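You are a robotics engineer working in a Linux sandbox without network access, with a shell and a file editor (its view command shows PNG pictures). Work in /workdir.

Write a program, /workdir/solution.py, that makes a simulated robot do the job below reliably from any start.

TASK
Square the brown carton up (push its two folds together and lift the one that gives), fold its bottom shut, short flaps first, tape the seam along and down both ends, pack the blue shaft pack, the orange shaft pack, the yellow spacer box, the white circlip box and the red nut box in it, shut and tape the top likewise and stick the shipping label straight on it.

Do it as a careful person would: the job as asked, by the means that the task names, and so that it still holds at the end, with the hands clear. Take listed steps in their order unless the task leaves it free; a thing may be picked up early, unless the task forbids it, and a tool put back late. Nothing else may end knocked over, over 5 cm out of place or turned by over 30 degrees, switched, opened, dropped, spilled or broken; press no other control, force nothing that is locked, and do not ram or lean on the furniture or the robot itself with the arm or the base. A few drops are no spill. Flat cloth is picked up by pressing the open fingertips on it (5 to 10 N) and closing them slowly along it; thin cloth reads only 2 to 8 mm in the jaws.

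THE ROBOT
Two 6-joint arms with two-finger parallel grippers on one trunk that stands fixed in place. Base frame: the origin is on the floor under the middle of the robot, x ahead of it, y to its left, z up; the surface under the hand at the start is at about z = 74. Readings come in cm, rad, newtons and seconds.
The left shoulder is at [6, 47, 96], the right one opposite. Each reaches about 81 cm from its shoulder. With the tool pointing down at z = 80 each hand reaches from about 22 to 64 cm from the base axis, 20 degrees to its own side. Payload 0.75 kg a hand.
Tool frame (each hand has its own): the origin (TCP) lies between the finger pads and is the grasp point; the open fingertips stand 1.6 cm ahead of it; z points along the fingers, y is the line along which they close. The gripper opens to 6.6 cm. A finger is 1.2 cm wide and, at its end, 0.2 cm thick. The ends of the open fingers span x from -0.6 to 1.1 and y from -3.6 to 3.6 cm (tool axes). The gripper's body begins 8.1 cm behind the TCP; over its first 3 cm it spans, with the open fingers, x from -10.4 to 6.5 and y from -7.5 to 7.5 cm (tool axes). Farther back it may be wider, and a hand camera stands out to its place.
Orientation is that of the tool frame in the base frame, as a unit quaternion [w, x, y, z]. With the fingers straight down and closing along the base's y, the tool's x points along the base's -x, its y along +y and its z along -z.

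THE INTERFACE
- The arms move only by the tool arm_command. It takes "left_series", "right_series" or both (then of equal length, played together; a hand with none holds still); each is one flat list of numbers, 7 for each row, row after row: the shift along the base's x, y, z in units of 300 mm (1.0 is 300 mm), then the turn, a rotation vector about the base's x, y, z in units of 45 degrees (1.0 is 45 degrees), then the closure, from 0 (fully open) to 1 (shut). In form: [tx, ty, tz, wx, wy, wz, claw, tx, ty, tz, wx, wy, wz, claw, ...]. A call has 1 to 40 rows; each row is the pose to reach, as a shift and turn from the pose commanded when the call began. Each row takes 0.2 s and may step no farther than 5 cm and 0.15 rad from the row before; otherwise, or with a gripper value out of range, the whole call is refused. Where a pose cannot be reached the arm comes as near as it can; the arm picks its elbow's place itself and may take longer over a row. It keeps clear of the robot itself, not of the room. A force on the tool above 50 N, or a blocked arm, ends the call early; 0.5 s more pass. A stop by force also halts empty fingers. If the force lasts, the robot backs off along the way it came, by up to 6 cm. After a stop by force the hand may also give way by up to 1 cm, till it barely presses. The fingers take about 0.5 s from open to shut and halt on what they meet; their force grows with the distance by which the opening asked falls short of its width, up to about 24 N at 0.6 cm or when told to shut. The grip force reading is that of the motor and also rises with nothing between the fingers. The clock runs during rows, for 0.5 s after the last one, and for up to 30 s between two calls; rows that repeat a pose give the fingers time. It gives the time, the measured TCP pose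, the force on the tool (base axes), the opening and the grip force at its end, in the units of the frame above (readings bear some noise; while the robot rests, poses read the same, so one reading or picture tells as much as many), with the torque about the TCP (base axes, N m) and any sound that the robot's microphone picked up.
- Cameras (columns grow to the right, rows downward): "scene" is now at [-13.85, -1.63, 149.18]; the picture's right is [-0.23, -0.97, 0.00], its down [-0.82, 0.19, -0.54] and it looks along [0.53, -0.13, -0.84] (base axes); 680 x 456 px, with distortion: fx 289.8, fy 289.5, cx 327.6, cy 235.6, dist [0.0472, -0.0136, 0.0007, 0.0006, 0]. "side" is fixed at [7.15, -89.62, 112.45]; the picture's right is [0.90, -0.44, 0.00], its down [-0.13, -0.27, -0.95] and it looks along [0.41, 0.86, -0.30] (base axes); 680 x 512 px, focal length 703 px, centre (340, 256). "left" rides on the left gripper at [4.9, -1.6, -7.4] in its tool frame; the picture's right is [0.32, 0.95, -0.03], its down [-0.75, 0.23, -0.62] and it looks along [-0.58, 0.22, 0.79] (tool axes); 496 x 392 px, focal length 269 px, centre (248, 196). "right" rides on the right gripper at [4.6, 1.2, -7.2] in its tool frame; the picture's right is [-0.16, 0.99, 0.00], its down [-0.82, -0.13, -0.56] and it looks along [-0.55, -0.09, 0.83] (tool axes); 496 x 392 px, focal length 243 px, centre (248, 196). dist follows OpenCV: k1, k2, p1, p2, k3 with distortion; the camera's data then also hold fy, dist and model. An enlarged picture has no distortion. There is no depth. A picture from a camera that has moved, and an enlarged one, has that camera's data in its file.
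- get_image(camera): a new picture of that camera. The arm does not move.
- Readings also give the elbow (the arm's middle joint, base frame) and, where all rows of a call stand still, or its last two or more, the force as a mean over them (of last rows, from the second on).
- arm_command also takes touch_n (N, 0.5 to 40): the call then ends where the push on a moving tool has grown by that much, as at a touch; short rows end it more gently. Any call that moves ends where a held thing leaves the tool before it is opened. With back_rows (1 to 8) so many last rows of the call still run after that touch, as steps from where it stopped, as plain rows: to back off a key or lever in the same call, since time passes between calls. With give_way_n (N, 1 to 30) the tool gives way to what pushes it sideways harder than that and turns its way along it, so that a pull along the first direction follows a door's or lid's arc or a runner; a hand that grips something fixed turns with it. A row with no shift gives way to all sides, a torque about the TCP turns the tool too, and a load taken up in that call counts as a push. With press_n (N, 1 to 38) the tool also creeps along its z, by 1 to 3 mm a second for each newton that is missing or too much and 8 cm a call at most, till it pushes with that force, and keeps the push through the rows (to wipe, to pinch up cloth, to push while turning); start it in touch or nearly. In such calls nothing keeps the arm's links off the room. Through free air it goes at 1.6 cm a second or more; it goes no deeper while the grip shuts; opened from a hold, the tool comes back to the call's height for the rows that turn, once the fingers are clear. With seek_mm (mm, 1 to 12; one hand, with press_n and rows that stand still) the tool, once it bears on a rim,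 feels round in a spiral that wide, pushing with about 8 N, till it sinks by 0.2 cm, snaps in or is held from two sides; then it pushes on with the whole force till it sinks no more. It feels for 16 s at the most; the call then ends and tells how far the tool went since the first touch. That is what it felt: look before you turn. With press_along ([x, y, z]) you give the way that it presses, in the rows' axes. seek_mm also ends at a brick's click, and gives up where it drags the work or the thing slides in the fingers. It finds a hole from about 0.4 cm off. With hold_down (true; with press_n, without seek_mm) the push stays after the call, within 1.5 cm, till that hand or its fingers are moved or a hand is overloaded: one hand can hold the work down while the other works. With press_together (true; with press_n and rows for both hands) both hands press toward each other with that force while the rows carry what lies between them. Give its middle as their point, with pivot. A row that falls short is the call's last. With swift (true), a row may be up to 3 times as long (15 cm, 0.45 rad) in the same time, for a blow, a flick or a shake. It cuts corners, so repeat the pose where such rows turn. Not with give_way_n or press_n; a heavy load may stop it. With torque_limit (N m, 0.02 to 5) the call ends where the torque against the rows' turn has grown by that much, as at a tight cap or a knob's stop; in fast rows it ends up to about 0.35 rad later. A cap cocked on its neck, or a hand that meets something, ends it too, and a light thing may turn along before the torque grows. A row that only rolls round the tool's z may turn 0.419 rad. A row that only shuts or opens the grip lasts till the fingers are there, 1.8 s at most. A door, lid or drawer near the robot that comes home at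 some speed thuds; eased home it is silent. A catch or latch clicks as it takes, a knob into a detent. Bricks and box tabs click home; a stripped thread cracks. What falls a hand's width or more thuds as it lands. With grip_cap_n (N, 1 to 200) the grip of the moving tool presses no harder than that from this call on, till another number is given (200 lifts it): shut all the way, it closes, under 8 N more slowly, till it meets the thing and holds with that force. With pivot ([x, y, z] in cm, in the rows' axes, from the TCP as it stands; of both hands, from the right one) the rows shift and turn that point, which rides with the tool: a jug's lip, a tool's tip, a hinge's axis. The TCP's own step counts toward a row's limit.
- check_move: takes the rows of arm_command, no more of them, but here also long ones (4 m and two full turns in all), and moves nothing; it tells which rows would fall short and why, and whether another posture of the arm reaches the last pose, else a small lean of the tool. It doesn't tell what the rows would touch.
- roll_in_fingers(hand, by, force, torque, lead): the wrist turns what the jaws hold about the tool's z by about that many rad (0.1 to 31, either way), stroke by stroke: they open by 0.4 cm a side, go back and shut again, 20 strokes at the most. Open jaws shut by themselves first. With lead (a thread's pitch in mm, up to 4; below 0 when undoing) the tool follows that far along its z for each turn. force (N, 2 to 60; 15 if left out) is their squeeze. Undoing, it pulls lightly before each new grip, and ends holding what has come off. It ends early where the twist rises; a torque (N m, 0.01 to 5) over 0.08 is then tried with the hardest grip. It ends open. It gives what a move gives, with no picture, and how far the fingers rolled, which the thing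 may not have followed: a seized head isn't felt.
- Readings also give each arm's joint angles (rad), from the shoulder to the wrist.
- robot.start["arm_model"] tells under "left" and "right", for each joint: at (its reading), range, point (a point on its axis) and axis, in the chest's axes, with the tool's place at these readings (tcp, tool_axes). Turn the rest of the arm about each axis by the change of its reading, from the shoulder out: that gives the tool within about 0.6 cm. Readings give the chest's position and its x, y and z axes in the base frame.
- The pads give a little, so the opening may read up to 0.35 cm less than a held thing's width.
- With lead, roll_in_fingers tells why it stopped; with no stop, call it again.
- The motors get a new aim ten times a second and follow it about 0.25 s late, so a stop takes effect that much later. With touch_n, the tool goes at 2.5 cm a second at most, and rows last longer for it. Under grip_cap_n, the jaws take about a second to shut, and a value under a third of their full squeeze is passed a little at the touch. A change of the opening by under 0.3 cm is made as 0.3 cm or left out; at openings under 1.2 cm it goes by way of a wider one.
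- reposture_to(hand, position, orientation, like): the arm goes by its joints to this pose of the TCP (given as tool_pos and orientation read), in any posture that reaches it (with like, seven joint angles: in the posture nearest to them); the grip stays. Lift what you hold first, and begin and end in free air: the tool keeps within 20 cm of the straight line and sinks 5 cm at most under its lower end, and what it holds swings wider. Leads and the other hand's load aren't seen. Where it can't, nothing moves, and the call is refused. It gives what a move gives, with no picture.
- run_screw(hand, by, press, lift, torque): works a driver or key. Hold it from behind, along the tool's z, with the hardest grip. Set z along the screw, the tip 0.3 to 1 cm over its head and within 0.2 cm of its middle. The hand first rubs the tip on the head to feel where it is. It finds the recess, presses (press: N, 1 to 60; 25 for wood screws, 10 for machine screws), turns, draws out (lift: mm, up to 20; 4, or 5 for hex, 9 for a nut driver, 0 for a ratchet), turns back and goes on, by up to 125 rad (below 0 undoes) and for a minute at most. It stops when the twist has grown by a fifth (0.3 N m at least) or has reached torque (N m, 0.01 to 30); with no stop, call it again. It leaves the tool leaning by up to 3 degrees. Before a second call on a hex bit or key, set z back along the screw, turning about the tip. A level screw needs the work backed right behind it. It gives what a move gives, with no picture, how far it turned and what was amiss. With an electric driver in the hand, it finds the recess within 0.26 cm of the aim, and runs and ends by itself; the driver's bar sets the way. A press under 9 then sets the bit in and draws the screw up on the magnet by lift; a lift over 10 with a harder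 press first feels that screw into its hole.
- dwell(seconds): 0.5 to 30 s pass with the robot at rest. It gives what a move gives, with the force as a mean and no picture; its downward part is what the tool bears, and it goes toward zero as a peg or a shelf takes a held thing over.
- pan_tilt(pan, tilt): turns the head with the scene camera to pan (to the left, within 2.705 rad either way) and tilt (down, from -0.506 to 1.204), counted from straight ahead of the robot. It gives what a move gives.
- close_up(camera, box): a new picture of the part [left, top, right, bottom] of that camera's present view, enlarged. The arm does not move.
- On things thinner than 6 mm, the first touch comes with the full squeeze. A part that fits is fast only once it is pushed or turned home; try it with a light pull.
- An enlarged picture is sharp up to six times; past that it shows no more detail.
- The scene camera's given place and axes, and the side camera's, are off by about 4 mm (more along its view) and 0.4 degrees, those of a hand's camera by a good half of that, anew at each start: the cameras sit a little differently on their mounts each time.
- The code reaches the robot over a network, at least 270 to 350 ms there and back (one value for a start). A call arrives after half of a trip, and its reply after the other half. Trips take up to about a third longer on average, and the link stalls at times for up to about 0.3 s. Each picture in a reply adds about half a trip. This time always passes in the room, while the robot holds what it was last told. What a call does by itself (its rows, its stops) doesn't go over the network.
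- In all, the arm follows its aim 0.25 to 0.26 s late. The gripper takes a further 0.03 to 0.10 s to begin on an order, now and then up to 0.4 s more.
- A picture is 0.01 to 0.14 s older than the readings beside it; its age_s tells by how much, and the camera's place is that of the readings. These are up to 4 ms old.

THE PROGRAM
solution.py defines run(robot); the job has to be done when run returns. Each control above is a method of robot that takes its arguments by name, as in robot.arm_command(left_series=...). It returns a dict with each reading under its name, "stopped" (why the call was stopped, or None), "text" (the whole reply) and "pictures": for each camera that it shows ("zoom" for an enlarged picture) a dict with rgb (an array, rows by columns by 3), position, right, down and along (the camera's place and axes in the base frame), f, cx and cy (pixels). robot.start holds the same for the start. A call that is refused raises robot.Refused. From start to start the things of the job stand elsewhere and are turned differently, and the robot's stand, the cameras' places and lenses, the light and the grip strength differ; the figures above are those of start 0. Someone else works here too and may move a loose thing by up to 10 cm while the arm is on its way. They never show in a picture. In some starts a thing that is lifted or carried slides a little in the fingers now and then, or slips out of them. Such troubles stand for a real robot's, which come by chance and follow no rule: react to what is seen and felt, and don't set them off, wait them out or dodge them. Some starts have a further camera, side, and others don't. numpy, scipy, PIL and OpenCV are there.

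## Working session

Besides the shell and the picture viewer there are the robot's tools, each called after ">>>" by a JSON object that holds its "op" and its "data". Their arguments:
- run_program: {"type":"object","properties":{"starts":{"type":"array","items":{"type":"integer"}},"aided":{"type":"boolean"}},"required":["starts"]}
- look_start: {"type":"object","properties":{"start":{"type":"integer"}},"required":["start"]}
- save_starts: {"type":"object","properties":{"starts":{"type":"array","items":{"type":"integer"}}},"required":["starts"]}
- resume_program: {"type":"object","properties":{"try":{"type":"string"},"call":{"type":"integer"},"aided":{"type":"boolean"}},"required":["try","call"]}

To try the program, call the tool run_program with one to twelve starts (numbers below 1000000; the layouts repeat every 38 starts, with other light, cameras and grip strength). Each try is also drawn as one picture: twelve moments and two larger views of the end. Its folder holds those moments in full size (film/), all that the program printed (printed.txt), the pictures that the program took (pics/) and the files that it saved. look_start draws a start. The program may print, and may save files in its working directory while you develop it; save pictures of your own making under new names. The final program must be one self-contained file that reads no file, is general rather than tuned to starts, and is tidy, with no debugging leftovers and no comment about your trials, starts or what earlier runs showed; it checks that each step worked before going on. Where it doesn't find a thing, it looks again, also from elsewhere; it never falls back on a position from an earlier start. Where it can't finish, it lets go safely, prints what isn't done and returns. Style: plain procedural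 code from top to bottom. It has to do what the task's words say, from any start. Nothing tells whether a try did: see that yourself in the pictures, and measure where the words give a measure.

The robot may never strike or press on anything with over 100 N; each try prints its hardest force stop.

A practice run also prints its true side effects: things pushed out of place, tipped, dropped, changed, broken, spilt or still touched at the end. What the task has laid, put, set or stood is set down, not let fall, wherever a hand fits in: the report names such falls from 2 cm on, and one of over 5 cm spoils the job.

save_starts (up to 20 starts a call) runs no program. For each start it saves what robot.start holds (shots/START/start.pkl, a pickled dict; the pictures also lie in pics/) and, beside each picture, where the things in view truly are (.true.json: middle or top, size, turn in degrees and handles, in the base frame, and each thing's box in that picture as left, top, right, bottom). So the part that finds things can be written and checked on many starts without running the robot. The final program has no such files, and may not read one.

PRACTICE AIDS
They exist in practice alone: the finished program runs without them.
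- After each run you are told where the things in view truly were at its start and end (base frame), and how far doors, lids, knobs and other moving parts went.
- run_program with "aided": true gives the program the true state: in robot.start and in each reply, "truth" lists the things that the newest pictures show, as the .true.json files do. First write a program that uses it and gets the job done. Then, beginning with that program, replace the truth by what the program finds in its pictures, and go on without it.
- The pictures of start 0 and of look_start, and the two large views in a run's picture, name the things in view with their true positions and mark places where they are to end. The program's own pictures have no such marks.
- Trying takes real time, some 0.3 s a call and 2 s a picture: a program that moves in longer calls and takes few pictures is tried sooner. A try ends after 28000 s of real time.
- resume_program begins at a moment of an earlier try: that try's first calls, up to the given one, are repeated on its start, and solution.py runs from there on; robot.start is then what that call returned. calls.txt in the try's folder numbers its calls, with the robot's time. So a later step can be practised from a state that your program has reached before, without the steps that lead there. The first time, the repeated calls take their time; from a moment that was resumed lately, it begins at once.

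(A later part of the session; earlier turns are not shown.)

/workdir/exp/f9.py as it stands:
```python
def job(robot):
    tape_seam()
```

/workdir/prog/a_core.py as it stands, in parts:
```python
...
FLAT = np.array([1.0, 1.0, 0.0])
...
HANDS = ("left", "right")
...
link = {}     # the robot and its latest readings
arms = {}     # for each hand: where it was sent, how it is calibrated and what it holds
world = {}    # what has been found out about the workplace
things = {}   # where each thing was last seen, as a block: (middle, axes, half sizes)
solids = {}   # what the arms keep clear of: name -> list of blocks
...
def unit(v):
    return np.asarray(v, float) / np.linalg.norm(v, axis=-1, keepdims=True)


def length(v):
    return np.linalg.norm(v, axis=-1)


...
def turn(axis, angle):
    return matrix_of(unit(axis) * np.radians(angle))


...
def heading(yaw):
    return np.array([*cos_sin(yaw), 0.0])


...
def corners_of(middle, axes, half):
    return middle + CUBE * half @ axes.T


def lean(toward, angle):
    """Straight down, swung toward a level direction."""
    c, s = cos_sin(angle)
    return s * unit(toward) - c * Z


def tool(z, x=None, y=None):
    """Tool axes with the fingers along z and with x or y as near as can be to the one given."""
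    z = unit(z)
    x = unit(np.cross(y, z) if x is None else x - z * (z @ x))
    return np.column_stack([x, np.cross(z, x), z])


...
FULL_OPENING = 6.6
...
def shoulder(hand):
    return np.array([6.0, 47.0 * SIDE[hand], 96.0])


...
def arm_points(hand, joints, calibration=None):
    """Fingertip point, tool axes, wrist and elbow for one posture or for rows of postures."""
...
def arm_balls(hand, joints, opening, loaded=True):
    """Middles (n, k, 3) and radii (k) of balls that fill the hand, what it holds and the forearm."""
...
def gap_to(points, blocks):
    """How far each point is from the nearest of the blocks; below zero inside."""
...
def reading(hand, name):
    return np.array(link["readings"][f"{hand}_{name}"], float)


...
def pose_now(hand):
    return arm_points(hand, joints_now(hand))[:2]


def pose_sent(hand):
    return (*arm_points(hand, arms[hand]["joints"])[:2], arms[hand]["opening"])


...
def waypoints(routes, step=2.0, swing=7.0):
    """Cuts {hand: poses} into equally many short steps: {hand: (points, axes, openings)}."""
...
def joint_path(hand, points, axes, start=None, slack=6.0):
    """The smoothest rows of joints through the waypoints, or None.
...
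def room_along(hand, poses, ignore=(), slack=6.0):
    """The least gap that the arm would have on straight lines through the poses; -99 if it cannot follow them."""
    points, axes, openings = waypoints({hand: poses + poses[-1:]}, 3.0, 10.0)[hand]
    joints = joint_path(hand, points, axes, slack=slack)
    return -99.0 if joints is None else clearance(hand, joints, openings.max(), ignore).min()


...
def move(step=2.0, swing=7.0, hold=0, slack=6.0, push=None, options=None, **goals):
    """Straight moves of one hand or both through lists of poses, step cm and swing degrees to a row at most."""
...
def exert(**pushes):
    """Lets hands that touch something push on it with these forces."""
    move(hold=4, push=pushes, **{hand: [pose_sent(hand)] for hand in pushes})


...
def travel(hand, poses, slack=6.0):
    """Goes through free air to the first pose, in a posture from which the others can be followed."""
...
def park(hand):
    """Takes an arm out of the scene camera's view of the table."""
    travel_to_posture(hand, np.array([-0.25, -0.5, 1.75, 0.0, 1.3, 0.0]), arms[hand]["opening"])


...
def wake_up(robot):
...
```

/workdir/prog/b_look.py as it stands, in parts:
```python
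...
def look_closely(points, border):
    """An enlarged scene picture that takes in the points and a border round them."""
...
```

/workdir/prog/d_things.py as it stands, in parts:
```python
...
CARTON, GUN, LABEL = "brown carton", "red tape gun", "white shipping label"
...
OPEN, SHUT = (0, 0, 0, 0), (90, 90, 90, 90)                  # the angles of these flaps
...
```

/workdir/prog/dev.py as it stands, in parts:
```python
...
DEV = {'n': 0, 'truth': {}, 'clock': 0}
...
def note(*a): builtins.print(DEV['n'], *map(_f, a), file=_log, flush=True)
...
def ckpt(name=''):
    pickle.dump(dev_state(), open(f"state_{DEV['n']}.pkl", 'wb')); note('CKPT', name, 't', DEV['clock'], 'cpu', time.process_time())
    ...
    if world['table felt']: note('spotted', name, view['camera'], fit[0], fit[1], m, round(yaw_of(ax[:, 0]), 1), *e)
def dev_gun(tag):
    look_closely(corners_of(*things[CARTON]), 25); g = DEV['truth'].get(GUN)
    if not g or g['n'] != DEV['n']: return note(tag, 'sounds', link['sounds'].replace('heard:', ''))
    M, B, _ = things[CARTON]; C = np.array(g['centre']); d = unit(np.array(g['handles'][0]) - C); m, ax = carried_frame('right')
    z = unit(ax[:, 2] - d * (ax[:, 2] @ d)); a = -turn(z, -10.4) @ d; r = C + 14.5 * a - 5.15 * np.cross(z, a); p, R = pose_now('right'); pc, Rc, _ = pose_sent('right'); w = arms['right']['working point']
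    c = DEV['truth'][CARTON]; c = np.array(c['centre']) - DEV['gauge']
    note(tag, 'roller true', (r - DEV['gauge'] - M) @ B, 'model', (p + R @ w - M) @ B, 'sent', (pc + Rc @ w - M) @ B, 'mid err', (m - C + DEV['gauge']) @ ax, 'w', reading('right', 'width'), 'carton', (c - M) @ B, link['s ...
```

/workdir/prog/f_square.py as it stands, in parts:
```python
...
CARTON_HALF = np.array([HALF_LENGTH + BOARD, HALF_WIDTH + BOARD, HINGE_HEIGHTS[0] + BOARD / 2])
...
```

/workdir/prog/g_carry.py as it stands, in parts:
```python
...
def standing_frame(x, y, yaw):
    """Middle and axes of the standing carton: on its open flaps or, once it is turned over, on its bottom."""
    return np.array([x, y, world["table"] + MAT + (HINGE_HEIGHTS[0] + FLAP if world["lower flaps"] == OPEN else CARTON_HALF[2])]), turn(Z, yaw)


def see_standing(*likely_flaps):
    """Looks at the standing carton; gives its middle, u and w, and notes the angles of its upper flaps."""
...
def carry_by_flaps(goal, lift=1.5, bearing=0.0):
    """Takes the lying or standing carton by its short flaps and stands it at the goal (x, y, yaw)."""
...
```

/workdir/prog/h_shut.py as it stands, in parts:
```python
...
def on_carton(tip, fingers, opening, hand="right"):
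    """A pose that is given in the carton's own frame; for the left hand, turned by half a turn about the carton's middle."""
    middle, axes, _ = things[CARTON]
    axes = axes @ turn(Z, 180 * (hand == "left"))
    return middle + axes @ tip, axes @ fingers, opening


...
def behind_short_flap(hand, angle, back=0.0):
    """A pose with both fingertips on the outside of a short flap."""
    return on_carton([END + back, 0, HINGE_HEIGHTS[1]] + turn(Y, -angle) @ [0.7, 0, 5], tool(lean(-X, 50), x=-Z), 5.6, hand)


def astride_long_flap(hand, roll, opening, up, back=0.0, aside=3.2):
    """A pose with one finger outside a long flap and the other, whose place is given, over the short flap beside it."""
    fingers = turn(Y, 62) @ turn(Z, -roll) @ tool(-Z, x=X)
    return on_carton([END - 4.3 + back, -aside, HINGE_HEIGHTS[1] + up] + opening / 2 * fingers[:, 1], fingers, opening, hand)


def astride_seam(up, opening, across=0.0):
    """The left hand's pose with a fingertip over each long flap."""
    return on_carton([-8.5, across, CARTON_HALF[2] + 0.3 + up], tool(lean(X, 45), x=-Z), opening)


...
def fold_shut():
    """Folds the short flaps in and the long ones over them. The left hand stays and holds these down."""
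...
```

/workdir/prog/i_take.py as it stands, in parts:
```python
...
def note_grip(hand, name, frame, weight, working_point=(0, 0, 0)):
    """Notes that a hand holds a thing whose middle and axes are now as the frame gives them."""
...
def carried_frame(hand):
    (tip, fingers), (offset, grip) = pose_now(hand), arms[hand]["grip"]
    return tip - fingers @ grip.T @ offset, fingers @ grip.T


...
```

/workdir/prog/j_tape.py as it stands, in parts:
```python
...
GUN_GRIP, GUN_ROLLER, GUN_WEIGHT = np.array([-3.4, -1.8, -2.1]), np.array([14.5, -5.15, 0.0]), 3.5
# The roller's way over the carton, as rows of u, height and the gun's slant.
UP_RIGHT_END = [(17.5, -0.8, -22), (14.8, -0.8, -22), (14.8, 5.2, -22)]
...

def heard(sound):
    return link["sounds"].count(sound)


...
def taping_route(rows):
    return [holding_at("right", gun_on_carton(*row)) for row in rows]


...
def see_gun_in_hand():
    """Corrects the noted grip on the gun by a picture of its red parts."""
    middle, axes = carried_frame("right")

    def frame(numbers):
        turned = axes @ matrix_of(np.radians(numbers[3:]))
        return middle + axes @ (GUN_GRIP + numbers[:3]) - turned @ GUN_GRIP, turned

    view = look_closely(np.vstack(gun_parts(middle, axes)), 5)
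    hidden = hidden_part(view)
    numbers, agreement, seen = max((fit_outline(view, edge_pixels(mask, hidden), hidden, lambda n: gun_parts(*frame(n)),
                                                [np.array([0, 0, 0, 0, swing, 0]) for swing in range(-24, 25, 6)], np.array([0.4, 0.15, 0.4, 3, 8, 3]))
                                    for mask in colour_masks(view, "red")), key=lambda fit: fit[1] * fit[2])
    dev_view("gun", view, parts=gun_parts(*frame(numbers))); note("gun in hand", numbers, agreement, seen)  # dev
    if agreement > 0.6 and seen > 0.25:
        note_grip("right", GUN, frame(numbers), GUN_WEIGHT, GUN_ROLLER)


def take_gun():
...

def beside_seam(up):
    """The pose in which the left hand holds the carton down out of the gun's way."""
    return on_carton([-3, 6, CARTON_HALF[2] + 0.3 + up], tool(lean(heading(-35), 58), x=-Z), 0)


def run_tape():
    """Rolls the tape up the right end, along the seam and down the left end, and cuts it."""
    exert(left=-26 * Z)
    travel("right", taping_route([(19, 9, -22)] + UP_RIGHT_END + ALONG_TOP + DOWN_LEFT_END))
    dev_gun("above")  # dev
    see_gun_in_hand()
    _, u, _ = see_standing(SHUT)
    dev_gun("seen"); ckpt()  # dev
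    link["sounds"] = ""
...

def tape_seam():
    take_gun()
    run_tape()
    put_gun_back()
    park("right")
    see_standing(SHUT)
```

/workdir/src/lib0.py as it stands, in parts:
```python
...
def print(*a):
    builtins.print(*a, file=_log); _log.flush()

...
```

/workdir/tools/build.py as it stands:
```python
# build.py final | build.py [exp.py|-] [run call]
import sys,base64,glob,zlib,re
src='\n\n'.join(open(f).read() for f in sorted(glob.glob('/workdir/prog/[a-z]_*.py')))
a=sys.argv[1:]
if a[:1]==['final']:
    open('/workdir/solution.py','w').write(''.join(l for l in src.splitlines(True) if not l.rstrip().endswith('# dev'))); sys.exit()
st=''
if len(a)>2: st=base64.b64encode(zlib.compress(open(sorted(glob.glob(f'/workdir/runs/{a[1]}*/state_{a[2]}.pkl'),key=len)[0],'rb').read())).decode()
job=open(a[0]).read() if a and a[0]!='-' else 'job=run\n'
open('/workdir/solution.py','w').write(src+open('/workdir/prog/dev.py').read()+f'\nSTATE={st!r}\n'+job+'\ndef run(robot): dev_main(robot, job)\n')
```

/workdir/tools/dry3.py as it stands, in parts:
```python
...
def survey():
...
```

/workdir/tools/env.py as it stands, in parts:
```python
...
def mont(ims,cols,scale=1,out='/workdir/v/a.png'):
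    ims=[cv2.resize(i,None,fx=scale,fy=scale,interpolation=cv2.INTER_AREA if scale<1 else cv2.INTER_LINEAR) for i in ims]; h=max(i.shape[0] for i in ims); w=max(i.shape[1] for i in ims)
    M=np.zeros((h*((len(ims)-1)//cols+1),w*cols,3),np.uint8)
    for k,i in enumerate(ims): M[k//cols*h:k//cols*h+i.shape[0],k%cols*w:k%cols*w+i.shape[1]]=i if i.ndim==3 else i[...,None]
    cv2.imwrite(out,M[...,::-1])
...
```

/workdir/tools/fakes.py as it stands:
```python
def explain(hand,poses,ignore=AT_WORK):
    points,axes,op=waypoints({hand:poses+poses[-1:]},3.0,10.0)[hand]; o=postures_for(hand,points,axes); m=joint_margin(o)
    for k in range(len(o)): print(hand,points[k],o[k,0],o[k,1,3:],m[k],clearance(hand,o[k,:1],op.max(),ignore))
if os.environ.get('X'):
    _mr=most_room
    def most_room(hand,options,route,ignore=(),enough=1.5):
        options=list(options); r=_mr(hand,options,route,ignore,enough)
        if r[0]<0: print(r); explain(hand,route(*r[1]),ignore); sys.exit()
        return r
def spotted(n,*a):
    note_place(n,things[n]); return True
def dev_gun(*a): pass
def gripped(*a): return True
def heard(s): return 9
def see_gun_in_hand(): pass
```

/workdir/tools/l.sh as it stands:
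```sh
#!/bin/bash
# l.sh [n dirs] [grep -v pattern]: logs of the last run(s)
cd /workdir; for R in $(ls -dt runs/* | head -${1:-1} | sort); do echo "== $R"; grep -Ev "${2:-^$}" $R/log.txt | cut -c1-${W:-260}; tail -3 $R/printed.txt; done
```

View /workdir/v/a.png

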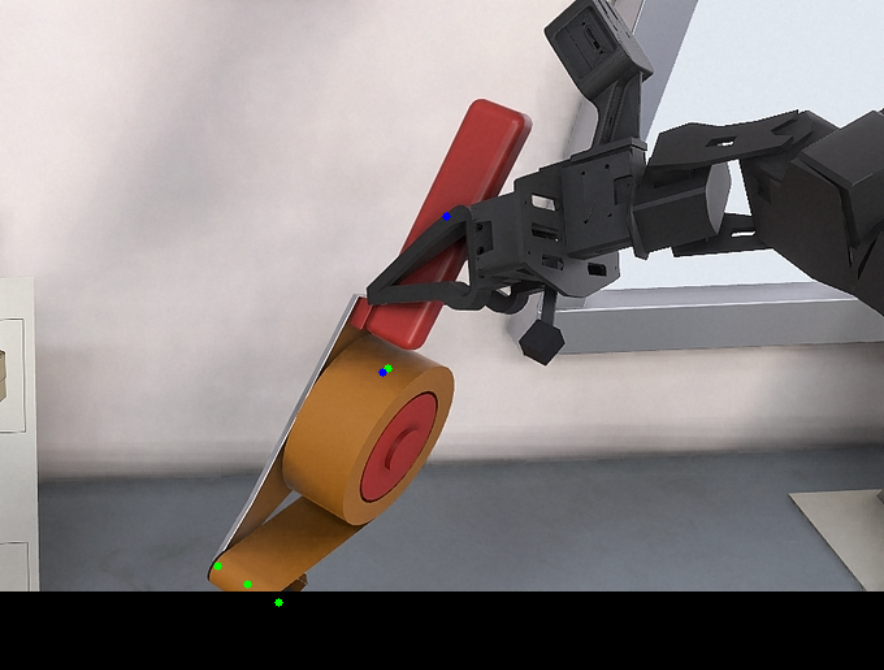

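```bash
cd /workdir && python3 - <<'E'
s=open('prog/dev.py').read()
s=s[:s.index('def dev_gun')]+'''def dev_gun(tag):
    look_closely(corners_of(*things[CARTON]), 25); g = DEV['truth'].get(GUN); snd = (link['sounds'].count('rip'), 'snap' * link['sounds'].count('snap'))
    M, B, _ = things[CARTON]; p, R = pose_now('right'); pc, Rc, _ = pose_sent('right'); w = arms['right']['working point']; c = DEV['truth'][CARTON]
    c = np.array(c['centre']) + DEV['gauge'] + 8.2 * heading(c['yaw'] + 90); r = ''
    if g and g['n'] == DEV['n']:
        C = np.array(g['centre']); d = unit(np.array(g['handles'][0]) - C); m, ax = carried_frame('right')
        z = unit(ax[:, 2] - d * (ax[:, 2] @ d)); a = -turn(z, -10.4) @ d; r = (C + 14.5 * a - 5.15 * np.cross(z, a) + DEV['gauge'] - M) @ B
    note(tag, 'true', r, 'model', (p + R @ w - M) @ B, 'sent', (pc + Rc @ w - M) @ B, 'w', reading('right', 'width'), 'carton', (c - M) @ B, *snd)
'''
open('prog/dev.py','w').write(s)
s=open('prog/j_tape.py').read()
s=s.replace("np.array([0.4, 0.15, 0.4, 3, 8, 3])","np.array([0.6, 0.15, 0.6, 3, 8, 0.5])")
a=s.index("# The roller's way"); b=s.index("def heard")
s=s[:a]+'''# The roller's way over the carton, as rows of u, height and the gun's slant. It is set on at each second row.
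UP_RIGHT_END = [(17.5, -0.6, -22), (14.7, -0.6, -22), (14.7, 5.2, -22), (14.7, 7.0, -18)]
ALONG_TOP = [(13.2, 7.0, -15), (13.0, 6.15, -15), (0, 6.15, -15)]
TO_LEFT_EDGE = [(-7, 6.15, 0), (-12.5, 6.15, 45), (-15.6, 6.15, 53)]
DOWN_LEFT_END = [(-15.6, 4.8, 56), (-14.7, 4.6, 57), (-14.7, -0.6, 64)]
CUT_OFF = [(-15.4, -0.6, 35), (-20, 0, 35), (-19, 12, 20)]


'''+s[b:]
a=s.index("def run_tape"); b=s.index("def tape_seam")
s=s[:a]+'''def roll_on(rows, push):
    """Sets the roller on, takes it to be touching where the arm stops short, and rolls on from there."""
    move(step=0.8, swing=4, right=taping_route(rows[:1]))
    for _ in range(3):
        move(step=0.6, swing=4, hold=2, push={"right": push}, right=taping_route(rows[1:2]))
        middle, axes = carried_frame("right")
        beyond = (middle + axes @ GUN_ROLLER - on_carton([rows[1][0], 0, rows[1][1]], axes, 0)[0]) @ unit(push)
        note_grip("right", GUN, (middle - beyond * unit(push), axes), GUN_WEIGHT, GUN_ROLLER)
        dev_gun("on"); note("beyond", beyond)  # dev
        if beyond < 0.5:
            break
    move(step=0.6, swing=4, right=taping_route(rows[1:]))
    dev_gun("rolled")  # dev


def run_tape():
    """Rolls the tape up the right end, along the seam and down the left end, and cuts it."""
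    exert(left=-26 * Z)
    travel("right", taping_route([(19, 9, -22)] + UP_RIGHT_END + ALONG_TOP + TO_LEFT_EDGE))
    dev_gun("above")  # dev
    see_gun_in_hand()
    _, u, _ = see_standing(SHUT)
    dev_gun("seen"); ckpt()  # dev
    link["sounds"] = ""
    roll_on(UP_RIGHT_END, -7 * u)
    roll_on(ALONG_TOP, -7 * Z)
    exert(left=0 * Z)
    move(left=[astride_seam(4, 5)])
    travel("left", [beside_seam(up) for up in (5, 0)])
    move(step=1, left=[beside_seam(0)])
    exert(left=-26 * Z)
    _, u, _ = see_standing(SHUT)
    dev_gun("held"); ckpt()  # dev
    roll_on(TO_LEFT_EDGE, -7 * Z)
    roll_on(DOWN_LEFT_END, 7 * u)
    move(step=0.6, swing=3, right=taping_route(CUT_OFF[:1]))
    dev_gun("cut")  # dev
    move(step=1, push={"right": 0 * u}, right=taping_route(CUT_OFF[1:2]))
    dev_gun("off")  # dev
    move(right=taping_route(CUT_OFF[2:]))
    exert(left=0 * Z)
    move(left=[beside_seam(6)])
    dev_gun("away")  # dev
    park("left")


'''+s[b:]
open('prog/j_tape.py','w').write(s)
E
cat > /tmp/w3.py <<'E'
def job(robot):
    wake_up(robot); survey(); take_gun(); solids.clear()
    things[CARTON]=(*standing_frame(38,-15,-54),CARTON_HALF)
    for lp in (astride_seam(0,5),beside_seam(5),beside_seam(0)):
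        travel('left',[lp]); print([round(float(room_along('right',taping_route([r]),('table',))),1) for r in ALONG_TOP+[(-3,6.15,-8)]+TO_LEFT_EDGE+DOWN_LEFT_END+CUT_OFF])
E
python3 tools/dry3.py /tmp/w3.py 20; python3 tools/build.py exp/f9.py 075_start2 214
```

```text
[19.7, 19.4, 6.6, 3.7, 0.2, -6.0, -5.9, -6.2, -6.4, -3.7, -5.3, -5.2, -7.2]
[15.1, 15.0, 4.1, 2.2, 2.0, 0.7, 1.8, 2.4, 2.1, 3.8, 1.9, 2.7, 1.7]
[15.0, 14.7, 3.7, 2.1, 1.8, 1.1, 1.7, 2.1, 2.0, 2.7, 0.6, 2.4, 2.1]
20 ok 37 14 0.5
```

>>> {"op": "resume_program", "data": {"try": "075_start2", "call": 214, "aided": true}}

```text
start 2: the program ran to its end; ended at 559 s after 36 calls; force stops 0; side effects: ct carton back bottom is still touched; ct gun is still touched; picture: runs/077_start2/film.png
truly, at the start (base frame, cm): brown carton middle [39.2, -3.6, 73.5], turned -78.0 degrees; blue shaft pack middle [64.4, 8.8, 74.5], turned -94.0 degrees; brown carton inside top [34.9, -4.5, 81.7], turned -78.0 degrees; orange shaft pack middle [62.0, -21.5, 74.5], turned -94.0 degrees; yellow spacer box middle [35.0, 24.2, 75.1], turned -111.0 degrees; white circlip box middle [44.2, 35.8, 75.1], turned 123.0 degrees; red nut box middle [46.3, 18.8, 75.2], turned 29.0 degrees; shipping label middle [60.5, 33.8, 80.7], turned -114.0 degrees; brown carton front bottom flap middle [30.3, -5.5, 73.5], turned to 0.0 degrees (shut 90.0, open 0.0); brown carton left bottom flap middle [29.5, 0.0, 74.2], turned to 0.0 degrees (shut 90.0, open 0.0); brown carton left wall middle [38.1, 1.8, 74.2], turned to 2.0 degrees (shut 90.0, open 0.0); brown carton back bottom flap middle [33.6, -21.1, 74.5], turned to 0.0 degrees (shut 90.0, open 0.0); brown carton left top flap middle [46.6, 3.6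, 74.2], turned to 0.0 degrees (shut 90.0, open 0.0); brown carton back wall middle [42.6, -19.2, 74.5], turned to 178.0 degrees (shut 90.0, open 0.0); brown carton front top flap middle [48.1, -1.7, 73.5], turned to 0.0 degrees (shut 90.0, open 0.0); label feeder middle [62.9, 32.7, 76.9], turned -114.0 degrees
truly, at the end (base frame, cm): brown carton middle [31.5, -17.7, 86.5], turned -57.0 degrees; blue shaft pack middle [64.4, 8.8, 74.5], turned -94.0 degrees; brown carton inside top [38.3, -13.2, 90.9], turned -57.0 degrees; orange shaft pack middle [62.0, -21.5, 74.5], turned -94.0 degrees; yellow spacer box middle [35.0, 24.2, 75.1], turned -111.0 degrees; white circlip box middle [44.2, 35.8, 75.1], turned 123.0 degrees; red nut box middle [46.3, 18.8, 75.2], turned 29.0 degrees; shipping label middle [60.5, 33.8, 80.7], turned -114.0 degrees; brown carton back bottom flap middle [41.5, -10.5, 91.5], turned to 90.3 degrees (shut 90.0, open 0.0); brown carton back wall middle [44.9, -8.3, 86.5], turned to 88.1 degrees (shut 90.0, open 0.0); red tape gun middle [27.5, 3.3, 105.6], turned -60.0 degrees; brown carton left bottom flap middle [33.0, -4.9, 91.2], turned to 90.0 degrees (shut 90.0, open 0.0); brown carton front bottom flap middle [34.9, -15.5, 91.5], turned to 90.3 degrees (shut 90.0, open 0.0); brown carton right bottom flap middle [43.3, -21.1, 91.2], turned to 90.0 degrees (shut 90.0, open 0.0); brown carton left wall middle [30.7, -1.5, 86.5], turned to 91.9 degrees (shut 90.0, open 0.0); brown carton back top flap middle [44.9, -8.3, 77.3], turned to -0.3 degrees (shut 90.0, open 0.0)
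truly, parts that move: brown carton front bottom flap turns from 90 (shut) to 0 (open) degrees: 0 at the start, 0 to 90.3 on the way, 90.3 at the end; brown carton left bottom flap turns from 90 (shut) to 0 (open) degrees: 0 at the start, 0 to 90 on the way, 90 at the end; brown carton left wall turns from 90 (shut) to 0 (open) degrees: 2 at the start, 2 to 92 on the way, 91.9 at the end; brown carton back bottom flap turns from 90 (shut) to 0 (open) degrees: 0 at the start, 0 to 90.3 on the way, 90.3 at the end; brown carton left top flap turns from 90 (shut) to 0 (open) degrees: 0 at the start, 0 to 0 on the way, -0 at the end; brown carton back wall turns from 90 (shut) to 0 (open) degrees: 178 at the start, 88 to 178 on the way, 88.1 at the end; brown carton front top flap turns from 90 (shut) to 0 (open) degrees: 0 at the start, 0 to 0 on the way, 0 at the end; brown carton right bottom flap turns from 90 (shut) to 0 (open) degrees: 89.7 at the start, 89.7 to 90 on the way, 90 at the end
```

```bash
cd /workdir && W=190 tools/l.sh 1 "heard|roomiest"
```

```text
== runs/077_start2
216 spotted red tape gun right 0.80 0.71 [ 50.64 -46.81  76.05] 43.40 err [-0.7  -0.46 -0.07] 0.40
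219 gun grip r p [ 49.67 -50.7   73.94] dp [ 0.26 -0.25 -0.01] dR [-0.2 -0.4 -0.4] F [-3.8  2.   3.5] w 2.2
220 gun up r p [ 49.35 -50.66  85.71] dp [-0.06 -0.21 -0.24] dR [-0.3  0.  -0. ] F [ -0.2   0.1 -10.9] w 2.19
223 above true [18.61  1.53  8.27] model [18.99 -0.07  8.8 ] sent [19. -0.  9.] w 2.19 carton [0.49 0.16 0.17] 0 
224 gun in hand [ 0.06 -0.33 -0.01 -0.9   3.64 -1.08] 0.94 0.70
225 carton fit [ 39.84 -15.35 -55.93  91.95  90.    94.76  91.44  89.96] 0.91 0.70
225  carton (33.20 -19.90 86.50) -56.00 90  {backwall:88.0 leftwall:92.0}
226 seen true [18.61  1.48  8.27] model [18.36  1.01  8.94] sent [18.37  1.08  9.15] w 2.19 carton [0.49 0.15 0.17] 0 
226 CKPT  t 504.70 cpu 1.51
229 on true [14.51  0.18 -1.6 ] model [14.7  -0.05 -0.88] sent [15.25  0.   -0.59] w 2.19 carton [-0.07  0.04  0.17] 0 
229 beyond 0.55
231 on true [13.93  0.2  -1.7 ] model [14.7  -0.11 -0.92] sent [15.39  0.   -0.59] w 2.19 carton [-0.79  0.05  0.17] 0 
231 beyond 0.69
233 on true [13.2   0.25 -1.61] model [14.7  -0.12 -0.89] sent [15.26  0.   -0.59] w 2.19 carton [-1.23  0.08  0.17] 0 
233 beyond 0.56
235 rolled true [11.57  0.57  6.4 ] model [13.02  0.24  7.17] sent [14.7 -0.   7. ] w 2.19 carton [-2.09  0.06  0.17] 0 
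238 on true [9.94 0.58 6.27] model [11.77  0.33  6.15] sent [13.02 -0.01  5.55] w 2.2 carton [-2.09  0.06  0.17] 1 
238 beyond -0.60
240 rolled true [-1.84  0.06  6.27] model [0.29 0.01 6.22] sent [ 0.   -0.    6.15] w 2.2 carton [-2.09  0.06  0.17] 4 
246 carton fit [ 38.35 -13.34 -56.93  91.75  90.    96.1   94.16  90.  ] 0.76 0.71
246  carton (31.50 -17.70 86.50) -57.00 90  {backwall:88.1 leftwall:91.9}
247 held true [0.44 0.03 6.32] model [2.66 0.16 6.19] sent [2.5  0.16 6.15] w 2.2 carton [0.35 0.09 0.17] 4 
247 CKPT  t 544.30 cpu 2.27
250 on true [-11.16  -0.53   6.31] model [-12.12   0.18   6.15] sent [-12.5   -0.     5.89] w 2.3 carton [0.35 0.09 0.17] 8 
250 beyond -0.26
250 UNREACHABLE right now [ 1.52  0.67  0.91 -1.08  1.47  0.56] worst 10 11 [ 24.41  11.92 105.06] [ 1.58  1.09  0.2  -1.16  1.67  0.2 ] [ 1.58  1.09  0.2   1.98 -1.65 -2.94] first [ 1.52  0
250 CRASH Trouble the right arm does not reach (job:1607 tape_seam:1527 run_tape:1512 roll_on:1490 move:434)
250 CKPT end t 558.10 cpu 2.31
```

```bash
cd /workdir && python3 - <<'E'
s=open('prog/h_shut.py').read()
s=s.replace("def astride_seam(up, opening, across=0.0):","def astride_seam(up, opening, across=0.0, slant=45.0):").replace("tool(lean(X, 45), x=-Z), opening)","tool(lean(X, slant), x=-X), opening)")
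open('prog/h_shut.py','w').write(s)
s=open('prog/j_tape.py').read()
a=s.index("def beside_seam"); b=s.index("def roll_on")
s=s[:a]+'''def beside_seam(up, along_seam=-3.0, swivel=40, slant=55, roll=40):
    """The pose in which one pad of the left hand holds the carton down at its far edge, out of the gun's way."""
    fingers = tool(lean(heading(-swivel), slant), x=-Z) @ turn(Z, roll)
    return on_carton([along_seam, 6.8, CARTON_HALF[2] + 0.3 + up] + FULL_OPENING / 2 * fingers[:, 1], fingers, FULL_OPENING)


'''+s[b:]
s=s.replace('''    exert(left=-26 * Z)
    travel("right"''','''    move(swing=4, left=[astride_seam(-0.1, 5, 0, 16)])
    exert(left=-22 * Z)
    travel("right"''')
s=s.replace('''    for _ in range(3):
        move(step=0.6, swing=4, hold=2, push={"right": push}, right=taping_route(rows[1:2]))
''','''    for _ in range(2):
        move(step=0.6, swing=4, hold=2, push={"left": -22 * Z - 0.7 * push * FLAT, "right": push}, left=[pose_sent("left")], right=taping_route(rows[1:2]))
''')
s=s.replace("move(left=[astride_seam(4, 5)])","move(left=[astride_seam(4, 5, 0, 30)])").replace("    exert(left=-26 * Z)\n","    exert(left=-22 * Z)\n")
open('prog/j_tape.py','w').write(s)
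E
cat > /tmp/w3.py <<'E'
def job(robot):
    wake_up(robot); survey(); take_gun(); solids.clear()
    things[CARTON]=(*standing_frame(38,-17,-54),CARTON_HALF); M,B,_=things[CARTON]
    for o in [(-3,40,55,40),(-3,40,55,-40),(-3,45,55,30),(-1,45,60,40),(-3,35,60,50),(-3,45,60,50)]:
      lp=beside_seam(0,*o); print(o,'y',lp[1][:,1]@B,'x',lp[1][:,0]@B,end=' ')
      try: travel('left',[lp])
      except Trouble: print('-'); continue
      P,r=arm_balls('left',arms['left']['joints'][None],6.6)
      print(arms['left']['joints'],np.sort(gap_to(P[0],[things[CARTON]])-r)[:4],[round(float(room_along('right',taping_route([r]),('table',))),1) for r in ALONG_TOP[2:]+TO_LEFT_EDGE+DOWN_LEFT_END+CUT_OFF])
    travel('left',[astride_seam(-0.1,5,0,16)]); print(arms['left']['joints'],[room_along('right',taping_route([(u,6.15,-15)]),('table',)) for u in (0,2,4)])
E
python3 tools/dry3.py /tmp/w3.py 20
```

```text
(-3, 40, 55, 40) y [0.77 0.35 0.53] x [ 0.08  0.77 -0.63] [ 0.81  0.9   0.77  0.87  0.91 -1.88] [-0.03  0.48  1.19  2.48] [4.4, 3.0, 2.0, 4.6, 5.5, 5.1, 6.3, 4.8, 5.0, 2.5]
(-3, 40, 55, -40) y [ 0.21  0.82 -0.53] x [-0.75 -0.21 -0.63] [ 0.78  0.86  0.96  0.98  0.85 -0.67] [0.18 1.11 2.3  2.99] [4.2, 2.7, 5.0, 6.0, 6.6, 6.4, 6.3, 5.0, 5.0, 6.4]
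(-3, 45, 55, 30) y [0.82 0.41 0.41] x [ 0.    0.7  -0.71] [ 0.79  1.    0.6   0.87  1.05 -1.72] [-0.    0.55  1.39  2.78] [4.4, 3.0, 4.1, 6.5, 7.1, 6.7, 6.3, 5.6, 5.0, 4.4]
(-1, 45, 60, 40) y [0.77 0.31 0.56] x [ 0.18  0.73 -0.66] -
(-3, 35, 60, 50) y [0.68 0.31 0.66] x [ 0.18  0.81 -0.56] [ 0.82  0.8   1.    1.04  0.73 -2.2 ] [-0.08  0.2   0.63  1.72] [4.4, 3.0, 0.4, 2.2, 3.0, 2.6, 6.0, 2.6, 4.3, 1.2]
(-3, 45, 60, 50) y [0.73 0.18 0.66] x [ 0.31  0.77 -0.56] [ 0.79  0.93  0.76  1.01  0.97 -2.21] [-0.08  0.2   0.89  2.3 ] [3.9, 3.1, 1.9, 3.5, 4.2, 3.9, 6.3, 3.9, 5.0, 2.5]
20 TROUBLE the left arm does not reach ['job:10', 'travel:506']
```

```bash
cd /workdir && python3 - <<'E'
s=open('prog/h_shut.py').read()
s=s.replace("on_carton([-8.5, across,","on_carton([-11, across,")
open('prog/h_shut.py','w').write(s)
s=open('prog/j_tape.py').read()
s=s.replace("def beside_seam(up, along_seam=-3.0, swivel=40, slant=55, roll=40):","def beside_seam(up):").replace("tool(lean(heading(-swivel), slant), x=-Z) @ turn(Z, roll)","tool(lean(heading(-35), 58), x=-Z) @ turn(Z, -40)").replace("[along_seam, 6.8,","[-4, 6.8,")
open('prog/j_tape.py','w').write(s)
E
cat > /tmp/w.py <<'E'
def marg(h,poses):
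    p,a,_=waypoints({h:poses+poses[-1:]},3.,10.)[h]; j=joint_path(h,p,a)
    if j is None: return ' - '
    return '%3.1f'%min(9,59.4-length(arm_points(h,j)[2]-shoulder(h)).max())
def job(robot):
    wake_up(robot); survey(); take_gun(); solids.clear(); world['table']=74.8
    for low in (OPEN,SHUT):
      world['lower flaps']=low
      for yaw in (-48,-54,-60):
        print('yaw',yaw,'low',low[0])
        for x in (34,36,38,40):
            row=''
            for y in (-12,-14,-16,-18):
                things[CARTON]=(*standing_frame(x,y,yaw),CARTON_HALF)
                r=marg('right',taping_route([(19,9,-22)]+UP_RIGHT_END+ALONG_TOP+TO_LEFT_EDGE+DOWN_LEFT_END+CUT_OFF))
                f=[marg(h,[behind_short_flap(h,*a) for a in ((-20,3),(0,0),(110,0),(45,7))]+[astride_long_flap(h,*a) for a in ((20,6.6,4.3,7.5,6),(20,6.6,-0.8),(80,6.6,0.3),(80,6.6,1.2,8))]) for h in HANDS]
                b=[marg('left',[astride_seam(10,5,3.5),astride_seam(5,5),astride_seam(0,5),astride_seam(0,5,0,18),astride_seam(4,5,0,35)]),marg('left',[beside_seam(4),beside_seam(0)])]
                row+=' | '+' '.join((r,*f,*b))
            print(x,row)
      world['table']=73.2
E
python3 tools/dry3.py /tmp/w.py 20
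```

```text
yaw -48 low 0
34  | 3.1 9.0 4.8 7.2 9.0 | 5.0 9.0 5.1 5.5 9.0 | 6.9 9.0 5.3 3.7 9.0 | 8.7 9.0 5.4 1.9 9.0
36  | 3.4 9.0 2.9 6.6 9.0 | 5.3 9.0 3.2 4.8 9.0 | 7.2 9.0 3.4 3.0 9.0 | 9.0 9.0 3.5 1.3 8.0
38  | 3.7 9.0 1.0 5.8 9.0 | 5.5 9.0 1.2 4.1 9.0 | 7.4 9.0 1.4 2.4 8.1 | 8.4 9.0 1.6 0.6 6.7
40  | 3.8 9.0  -  5.0 9.0 | 5.7 9.0  -  3.3 8.1 | 6.9 9.0  -  1.6 6.7 | 6.7 9.0  -   -  5.4
yaw -54 low 0
34  |  -  9.0 7.8 7.8 9.0 | 1.7 9.0 8.0 6.0 9.0 | 3.6 9.0 8.2 4.3 8.6 | 5.5 9.0 8.2 2.5 7.2
36  | 0.0 9.0 5.9 7.0 9.0 | 1.9 9.0 6.1 5.3 8.6 | 3.8 9.0 6.3 3.6 7.3 | 5.7 9.0 6.3 1.8 5.8
38  | 0.2 9.0 4.0 6.3 8.5 | 2.1 9.0 4.2 4.6 7.2 | 4.0 9.0 4.3 2.8 5.9 | 5.9 9.0 4.4 1.1 4.5
40  | 0.3 9.0 2.1 5.4 7.0 | 2.2 9.0 2.3 3.7 5.8 | 4.1 9.0 2.4 2.0 4.5 | 6.0 9.0 2.5 0.3 3.1
yaw -60 low 0
34  |  -  9.0 9.0 8.1 9.0 |  -  9.0 9.0 6.4 7.6 | 0.5 9.0 9.0 4.6 6.3 | 2.4 9.0 9.0 2.9 4.8
36  |  -  9.0 9.0 7.3 7.5 |  -  9.0 9.0 5.6 6.2 | 0.6 9.0 9.0 3.9 4.9 | 2.5 9.0 9.0 2.1 3.5
38  |  -  9.0 7.2 6.4 6.0 |  -  9.0 7.3 4.8 4.8 | 0.7 9.0 7.4 3.1 3.4 | 2.6 9.0 7.4 1.4 2.1
40  |  -  9.0 5.3 5.5 4.5 |  -  9.0 5.4 3.9 3.3 | 0.7 9.0 5.5 2.2 2.0 | 2.6 9.0 5.4 0.5 0.7
yaw -48 low 90
34  | 4.2 9.0 6.6 9.0 9.0 | 6.1 9.0 6.9 7.9 9.0 | 8.1 9.0 7.1 6.0 9.0 | 9.0 9.0 7.3 4.1 9.0
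36  | 4.5 9.0 4.7 9.0 9.0 | 6.5 9.0 5.0 7.2 9.0 | 8.5 9.0 5.2 5.4 9.0 | 9.0 9.0 5.3 3.5 9.0
38  | 4.8 9.0 2.7 8.3 9.0 | 6.8 9.0 3.0 6.5 9.0 | 8.8 9.0 3.2 4.6 9.0 | 9.0 9.0 3.3 2.8 7.9
40  | 5.0 9.0 0.7 7.5 9.0 | 7.0 9.0 1.0 5.7 9.0 | 9.0 9.0 1.2 3.9 8.0 | 9.0 9.0 1.3 2.1 6.6
yaw -54 low 90
34  | 0.7 9.0 9.0 9.0 9.0 | 2.7 9.0 9.0 8.5 9.0 | 4.6 9.0 9.0 6.6 9.0 | 6.6 9.0 9.0 4.8 8.4
36  | 0.9 9.0 7.8 9.0 9.0 | 2.9 9.0 8.0 7.7 9.0 | 4.9 9.0 8.2 5.9 8.5 | 6.9 9.0 8.2 4.1 7.1
38  | 1.1 9.0 5.9 8.7 9.0 | 3.1 9.0 6.1 6.9 8.5 | 5.1 9.0 6.2 5.1 7.1 | 7.1 9.0 6.2 3.3 5.7
40  | 1.2 9.0 3.9 7.8 8.3 | 3.2 9.0 4.1 6.1 7.0 | 5.2 9.0 4.2 4.3 5.6 | 7.2 9.0 4.3 2.5 4.3
yaw -60 low 90
34  |  -  9.0 9.0 9.0 9.0 |  -  9.0 9.0 8.8 8.9 | 1.3 9.0 9.0 7.0 7.5 | 3.3 9.0 9.0 5.2 6.0
36  |  -  9.0 9.0 9.0 8.8 |  -  9.0 9.0 8.0 7.4 | 1.5 9.0 9.0 6.2 6.1 | 3.5 9.0 9.0 4.4 4.6
38  |  -  9.0 9.0 8.9 7.2 |  -  9.0 9.0 7.2 5.9 | 1.6 9.0 9.0 5.4 4.6 | 3.6 9.0 9.0 3.6 3.2
40  |  -  9.0 7.2 8.0 5.7 |  -  9.0 7.3 6.2 4.4 | 1.6 9.0 7.3 4.5 3.1 | 3.6 9.0 7.3 2.8 1.8
20 ok 26 11 0.7
```

```bash
cd /workdir && sed -i 's/astride_seam(-0.1, 5, 0, 16)/astride_seam(-0.1, 5, 0, 17)/; s/astride_seam(4, 5, 0, 30)/astride_seam(4, 5, 0, 35)/' prog/j_tape.py && cat > exp/f10.py <<'E'
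def job(robot):
    see_standing(); carry_by_flaps(np.array([37.5,-15,-52.5])); fold_shut(); ckpt('shut'); tape_seam()
E
cat exp/f6.py; python3 tools/build.py exp/f10.py 069_start2 175
```

```text
def job(robot):
    if not STATE: wake_up(robot); survey(); ckpt('surveyed')
    square_up(); ckpt('square')
    P, W = np.array([35, -4, -90]), np.array([39, -15, -60])
    carry_by_flaps(P); see_standing(); ckpt('up')
    carry_by_flaps(W, 0.8); see_standing(); ckpt('W')
    fold_shut()
```

>>> {"op": "resume_program", "data": {"try": "069_start2", "call": 175, "aided": true}}

```text
start 2: the program ran to its end; ended at 620 s after 97 calls; force stops 0; side effects: none; picture: runs/078_start2/film.png
truly, at the start (base frame, cm): brown carton middle [39.2, -3.6, 73.5], turned -78.0 degrees; blue shaft pack middle [64.4, 8.8, 74.5], turned -94.0 degrees; brown carton inside top [34.9, -4.5, 81.7], turned -78.0 degrees; orange shaft pack middle [62.0, -21.5, 74.5], turned -94.0 degrees; yellow spacer box middle [35.0, 24.2, 75.1], turned -111.0 degrees; white circlip box middle [44.2, 35.8, 75.1], turned 123.0 degrees; red nut box middle [46.3, 18.8, 75.2], turned 29.0 degrees; shipping label middle [60.5, 33.8, 80.7], turned -114.0 degrees; brown carton front bottom flap middle [30.3, -5.5, 73.5], turned to 0.0 degrees (shut 90.0, open 0.0); brown carton left bottom flap middle [29.5, 0.0, 74.2], turned to 0.0 degrees (shut 90.0, open 0.0); brown carton left wall middle [38.1, 1.8, 74.2], turned to 2.0 degrees (shut 90.0, open 0.0); brown carton back bottom flap middle [33.6, -21.1, 74.5], turned to 0.0 degrees (shut 90.0, open 0.0); brown carton left top flap middle [46.6, 3.6, 74.2], turned to 0.0 degrees (shut 90.0, open 0.0); brown carton back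 wall middle [42.6, -19.2, 74.5], turned to 178.0 degrees (shut 90.0, open 0.0); brown carton front top flap middle [48.1, -1.7, 73.5], turned to 0.0 degrees (shut 90.0, open 0.0); label feeder middle [62.9, 32.7, 76.9], turned -114.0 degrees
truly, at the end (base frame, cm): brown carton middle [31.7, -21.1, 86.5], turned -50.0 degrees; blue shaft pack middle [64.4, 8.8, 74.5], turned -94.0 degrees; brown carton inside top [38.0, -15.8, 90.9], turned -50.0 degrees; orange shaft pack middle [62.0, -21.5, 74.5], turned -94.0 degrees; yellow spacer box middle [35.0, 24.2, 75.1], turned -111.0 degrees; white circlip box middle [44.2, 35.8, 75.1], turned 123.0 degrees; red nut box middle [46.3, 18.8, 75.2], turned 29.0 degrees; shipping label middle [60.5, 33.8, 80.7], turned -114.0 degrees; brown carton right bottom flap middle [43.9, -23.1, 91.2], turned to 90.0 degrees (shut 90.0, open 0.0); brown carton right wall middle [46.6, -26.1, 86.5], turned to 91.7 degrees (shut 90.0, open 0.0)
truly, parts that move: brown carton front bottom flap turns from 90 (shut) to 0 (open) degrees: 0 at the start, -0.2 to 90.3 on the way, 90.2 at the end; brown carton left bottom flap turns from 90 (shut) to 0 (open) degrees: 0 at the start, -10 to 103.9 on the way, 90 at the end; brown carton left wall turns from 90 (shut) to 0 (open) degrees: 2 at the start, 2 to 135 on the way, 91.7 at the end; brown carton back bottom flap turns from 90 (shut) to 0 (open) degrees: 0 at the start, -0.3 to 90.3 on the way, 90.3 at the end; brown carton left top flap turns from 90 (shut) to 0 (open) degrees: 0 at the start, 0 to 0 on the way, -0 at the end; brown carton back wall turns from 90 (shut) to 0 (open) degrees: 178 at the start, 45 to 178 on the way, 88.3 at the end; brown carton front top flap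 turns from 90 (shut) to 0 (open) degrees: 0 at the start, 0 to 0.7 on the way, 0 at the end; brown carton back top flap turns from 90 (shut) to 0 (open) degrees: 0 at the start, 0 to 1.1 on the way, 0.3 at the end
```

```bash
cd /workdir && W=170 tools/l.sh 1 "heard|roomiest|pinch|carried|rolled [lr]|closed"
```

```text
== runs/078_start2
176 carton fit [ 35.38  -3.94 -90.13  88.56   0.    -0.81   1.01  -0.57] 0.91 0.78
176  carton (26.90 -3.40 86.50) -90.00 90  {}
179 carton fit [ 35.39  -3.96 -90.17  88.45   0.    -0.72   1.14  -0.58] 0.89 0.69
179  carton (26.90 -3.40 86.50) -90.00 90  {}
184  carton (30.90 -19.60 88.20) -52.00 90  {leftB:-9.0 rightB:-9.8}
188 carton fit [ 37.32 -14.39 -52.55  89.8    0.13  -1.38   0.53  -0.58] 0.90 0.71
188  carton (30.60 -19.00 86.50) -52.00 90  {}
191 carton fit [ 37.32 -14.4  -52.44  89.71  -0.05  -1.49   0.83  -0.49] 0.90 0.81
191  carton (30.60 -19.00 86.50) -52.00 90  {}
193 shorts carton (30.80 -19.20 86.50) -53.00 90  {backwall:92.4 leftB:103.9 leftwall:87.6 rightB:106.7 rightwall:87.6}
195 carton fit [ 37.92 -15.15 -53.11  87.52  -0.27  42.58   0.93  55.  ] 0.84 0.75
195  carton (31.00 -19.50 86.50) -53.00 90  {leftB:54.7 leftwall:87.5 rightB:56.0 rightwall:87.5}
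199  carton (31.20 -19.60 86.50) -51.00 90  {backB:27.0 backwall:91.9 frontB:38.1 leftB:93.7 leftwall:88.1 rightB:94.0 rightwall:88.1}
201 carton fit [ 37.58 -15.63 -50.53  91.85  63.77  92.49  45.39  90.  ] 0.84 0.66
201  carton (31.40 -20.70 86.50) -50.00 90  {backB:45.6 backwall:88.3 frontB:66.7 leftB:92.4 leftwall:91.7 rightB:93.1}
201 CKPT  t 450.00 cpu 2.92
204 carton fit [ 37.79 -15.71 -50.38  91.99  63.    91.72  22.73  86.  ] 0.86 0.70
204  carton (31.60 -20.80 86.50) -50.00 90  {backB:22.2 backwall:88.2 frontB:66.8 leftB:87.5 leftwall:91.8 rightB:93.1}
207 astride carton (31.70 -20.90 86.50) -51.00 90  {backB:55.1 backwall:88.4 frontB:66.9 leftwall:91.6 rightB:93.1}
210 out carton (31.80 -21.20 86.50) -50.00 90  {backB:54.9 backwall:88.4 frontB:55.1 leftwall:91.6}
214 carton fit [ 38.05 -16.08 -49.94  91.63  90.    90.13  92.99  90.  ] 0.85 0.64
214  carton (31.60 -21.10 86.60) -50.00 90  {}
214 held l p [30.61 -7.55 92.28] dp [-0.16 -0.31  0.23] dR [-0.5 -0.6 -0.6] F [ 0.8 -4.7 15.7] w 4.98
214 CKPT shut t 480.20 cpu 3.87
216 spotted red tape gun right 0.81 0.70 [ 50.61 -46.83  76.05] 43.40 err [-0.73 -0.47 -0.07] 0.40
219 gun grip r p [ 49.6  -50.72  73.91] dp [ 0.22 -0.25 -0.05] dR [-0.2 -0.4 -0.2] F [-4.   2.2  4.4] w 2.19
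220 gun up r p [ 49.25 -50.71  85.67] dp [-0.13 -0.24 -0.28] dR [-0.1  0.7 -0.3] F [  1.3  -0.8 -10.9] w 2.19
224 above true [18.7   4.47  8.48] model [19.12 -0.2   8.77] sent [19.  0.  9.] w 2.19 carton [0.25 0.14 0.17] 0 
225 gun in hand [ 0.04 -0.13 -0.16 -0.8  13.61 -0.72] 0.87 0.60
226 carton fit [ 38.02 -16.06 -50.16  91.47  90.    93.29  90.    90.  ] 0.93 0.70
226  carton (31.80 -21.10 86.50) -50.00 90  {backwall:88.3 leftwall:91.7}
227 seen true [18.72  4.77  8.53] model [18.8   4.26  8.87] sent [18.68  4.46  9.13] w 2.19 carton [0.28 0.16 0.17] 0 
227 CKPT  t 510.00 cpu 4.78
230 on true [14.93 -0.01 -1.76] model [14.7  -0.09 -0.88] sent [15.04  0.   -0.6 ] w 2.2 carton [0.22 0.08 0.17] 0 
230 beyond 0.34
232 rolled true [13.59  0.65  6.26] model [13.    0.36  7.19] sent [14.7  0.   7. ] w 2.2 carton [0.36 0.09 0.17] 2 
235 on true [11.19  0.21  6.32] model [11.89  0.29  6.15] sent [13.01 -0.    5.7 ] w 2.19 carton [0.36 0.09 0.17] 3 
235 beyond -0.45
237 rolled true [-0.55 -0.1   6.24] model [ 0.2  -0.02  6.04] sent [-0.    0.    6.15] w 2.19 carton [0.36 0.09 0.17] 7 
243 carton fit [ 37.97 -16.13 -50.47  91.42  90.    90.82  92.66  90.  ] 0.80 0.78
243  carton (31.80 -21.20 86.50) -50.00 90  {backwall:88.3 leftwall:91.7}
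244 held true [-0.73 -0.19  6.31] model [0.11 0.13 6.14] sent [-0.02  0.09  6.15] w 2.19 carton [0.34 0.18 0.17] 7 
244 CKPT  t 546.50 cpu 5.52
247 on true [-11.6   -0.59   6.24] model [-12.5   -0.04   6.15] sent [-12.5    0.     6.48] w 2.22 carton [0.34 0.18 0.17] 11 
247 beyond 0.33
249 rolled true [-16.14  -0.56   4.  ] model [-16.37  -0.34   4.63] sent [-15.6    0.     6.15] w 2.19 carton [0.34 0.18 0.17] 11 
252 on true [-14.94  -0.47   2.79] model [-14.7   -0.08   4.08] sent [-14.87  -0.     4.6 ] w 2.2 carton [0.34 0.18 0.17] 11 
252 beyond 0.17
254 rolled true [-14.71  -1.17  -2.03] model [-14.52  -0.1   -0.68] sent [-14.7  -0.   -0.6] w 2.22 carton [0.34 0.18 0.17] 13 
256 cut true [-16.09  -1.51  -1.59] model [-14.95  -0.01  -0.45] sent [-15.4  -0.   -0.6] w 2.24 carton [0.34 0.18 0.17] 13 
258 off true [-21.36  -1.53  -1.27] model [-20.25  -0.14  -0.13] sent [-20.  -0.   0.] w 2.24 carton [0.34 0.18 0.17] 13 
262 away true [-20.47  -1.23  10.83] model [-19.15  -0.15  11.66] sent [-19.  -0.  12.] w 2.22 carton [0.2  0.17 0.17] 13 snap
272 carton fit [ 37.91 -16.03 -50.19  91.63  90.    90.19  94.8   81.85] 0.87 0.87
272  carton (31.70 -21.10 86.50) -50.00 90  {rightwall:91.7}
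272 CKPT end t 618.90 cpu 6.80
```

```bash
cd /workdir && ls runs/078_start2/pics | tail -22 | tr '\n' ' '; python3 - <<'E'
exec(open('/workdir/tools/env.py').read())
f=sorted(glob.glob('runs/078_start2/pics/*.png'))
ims=[cv2.imread(x)[...,::-1] for x in f[-6:]]
mont(ims,3,0.8)
E
grep heard runs/078_start2/log.txt | cut -c1-200 | tail -4
```

```text
278_zoom.json 278_zoom.png 284_zoom.json 284_zoom.png 285_zoom.json 285_zoom.png 289_zoom.json 289_zoom.png 291_zoom.json 291_zoom.png 294_zoom.json 294_zoom.png 296_zoom.json 296_zoom.png 298_zoom.json 298_zoom.png 300_zoom.json 300_zoom.png 304_zoom.json 304_zoom.png 315_zoom.json 315_zoom.png 245 ! (heard: rip, rip)
246 ! (heard: rip, rip)
253 ! (heard: rip, rip)
259 ! (heard: snap)
```

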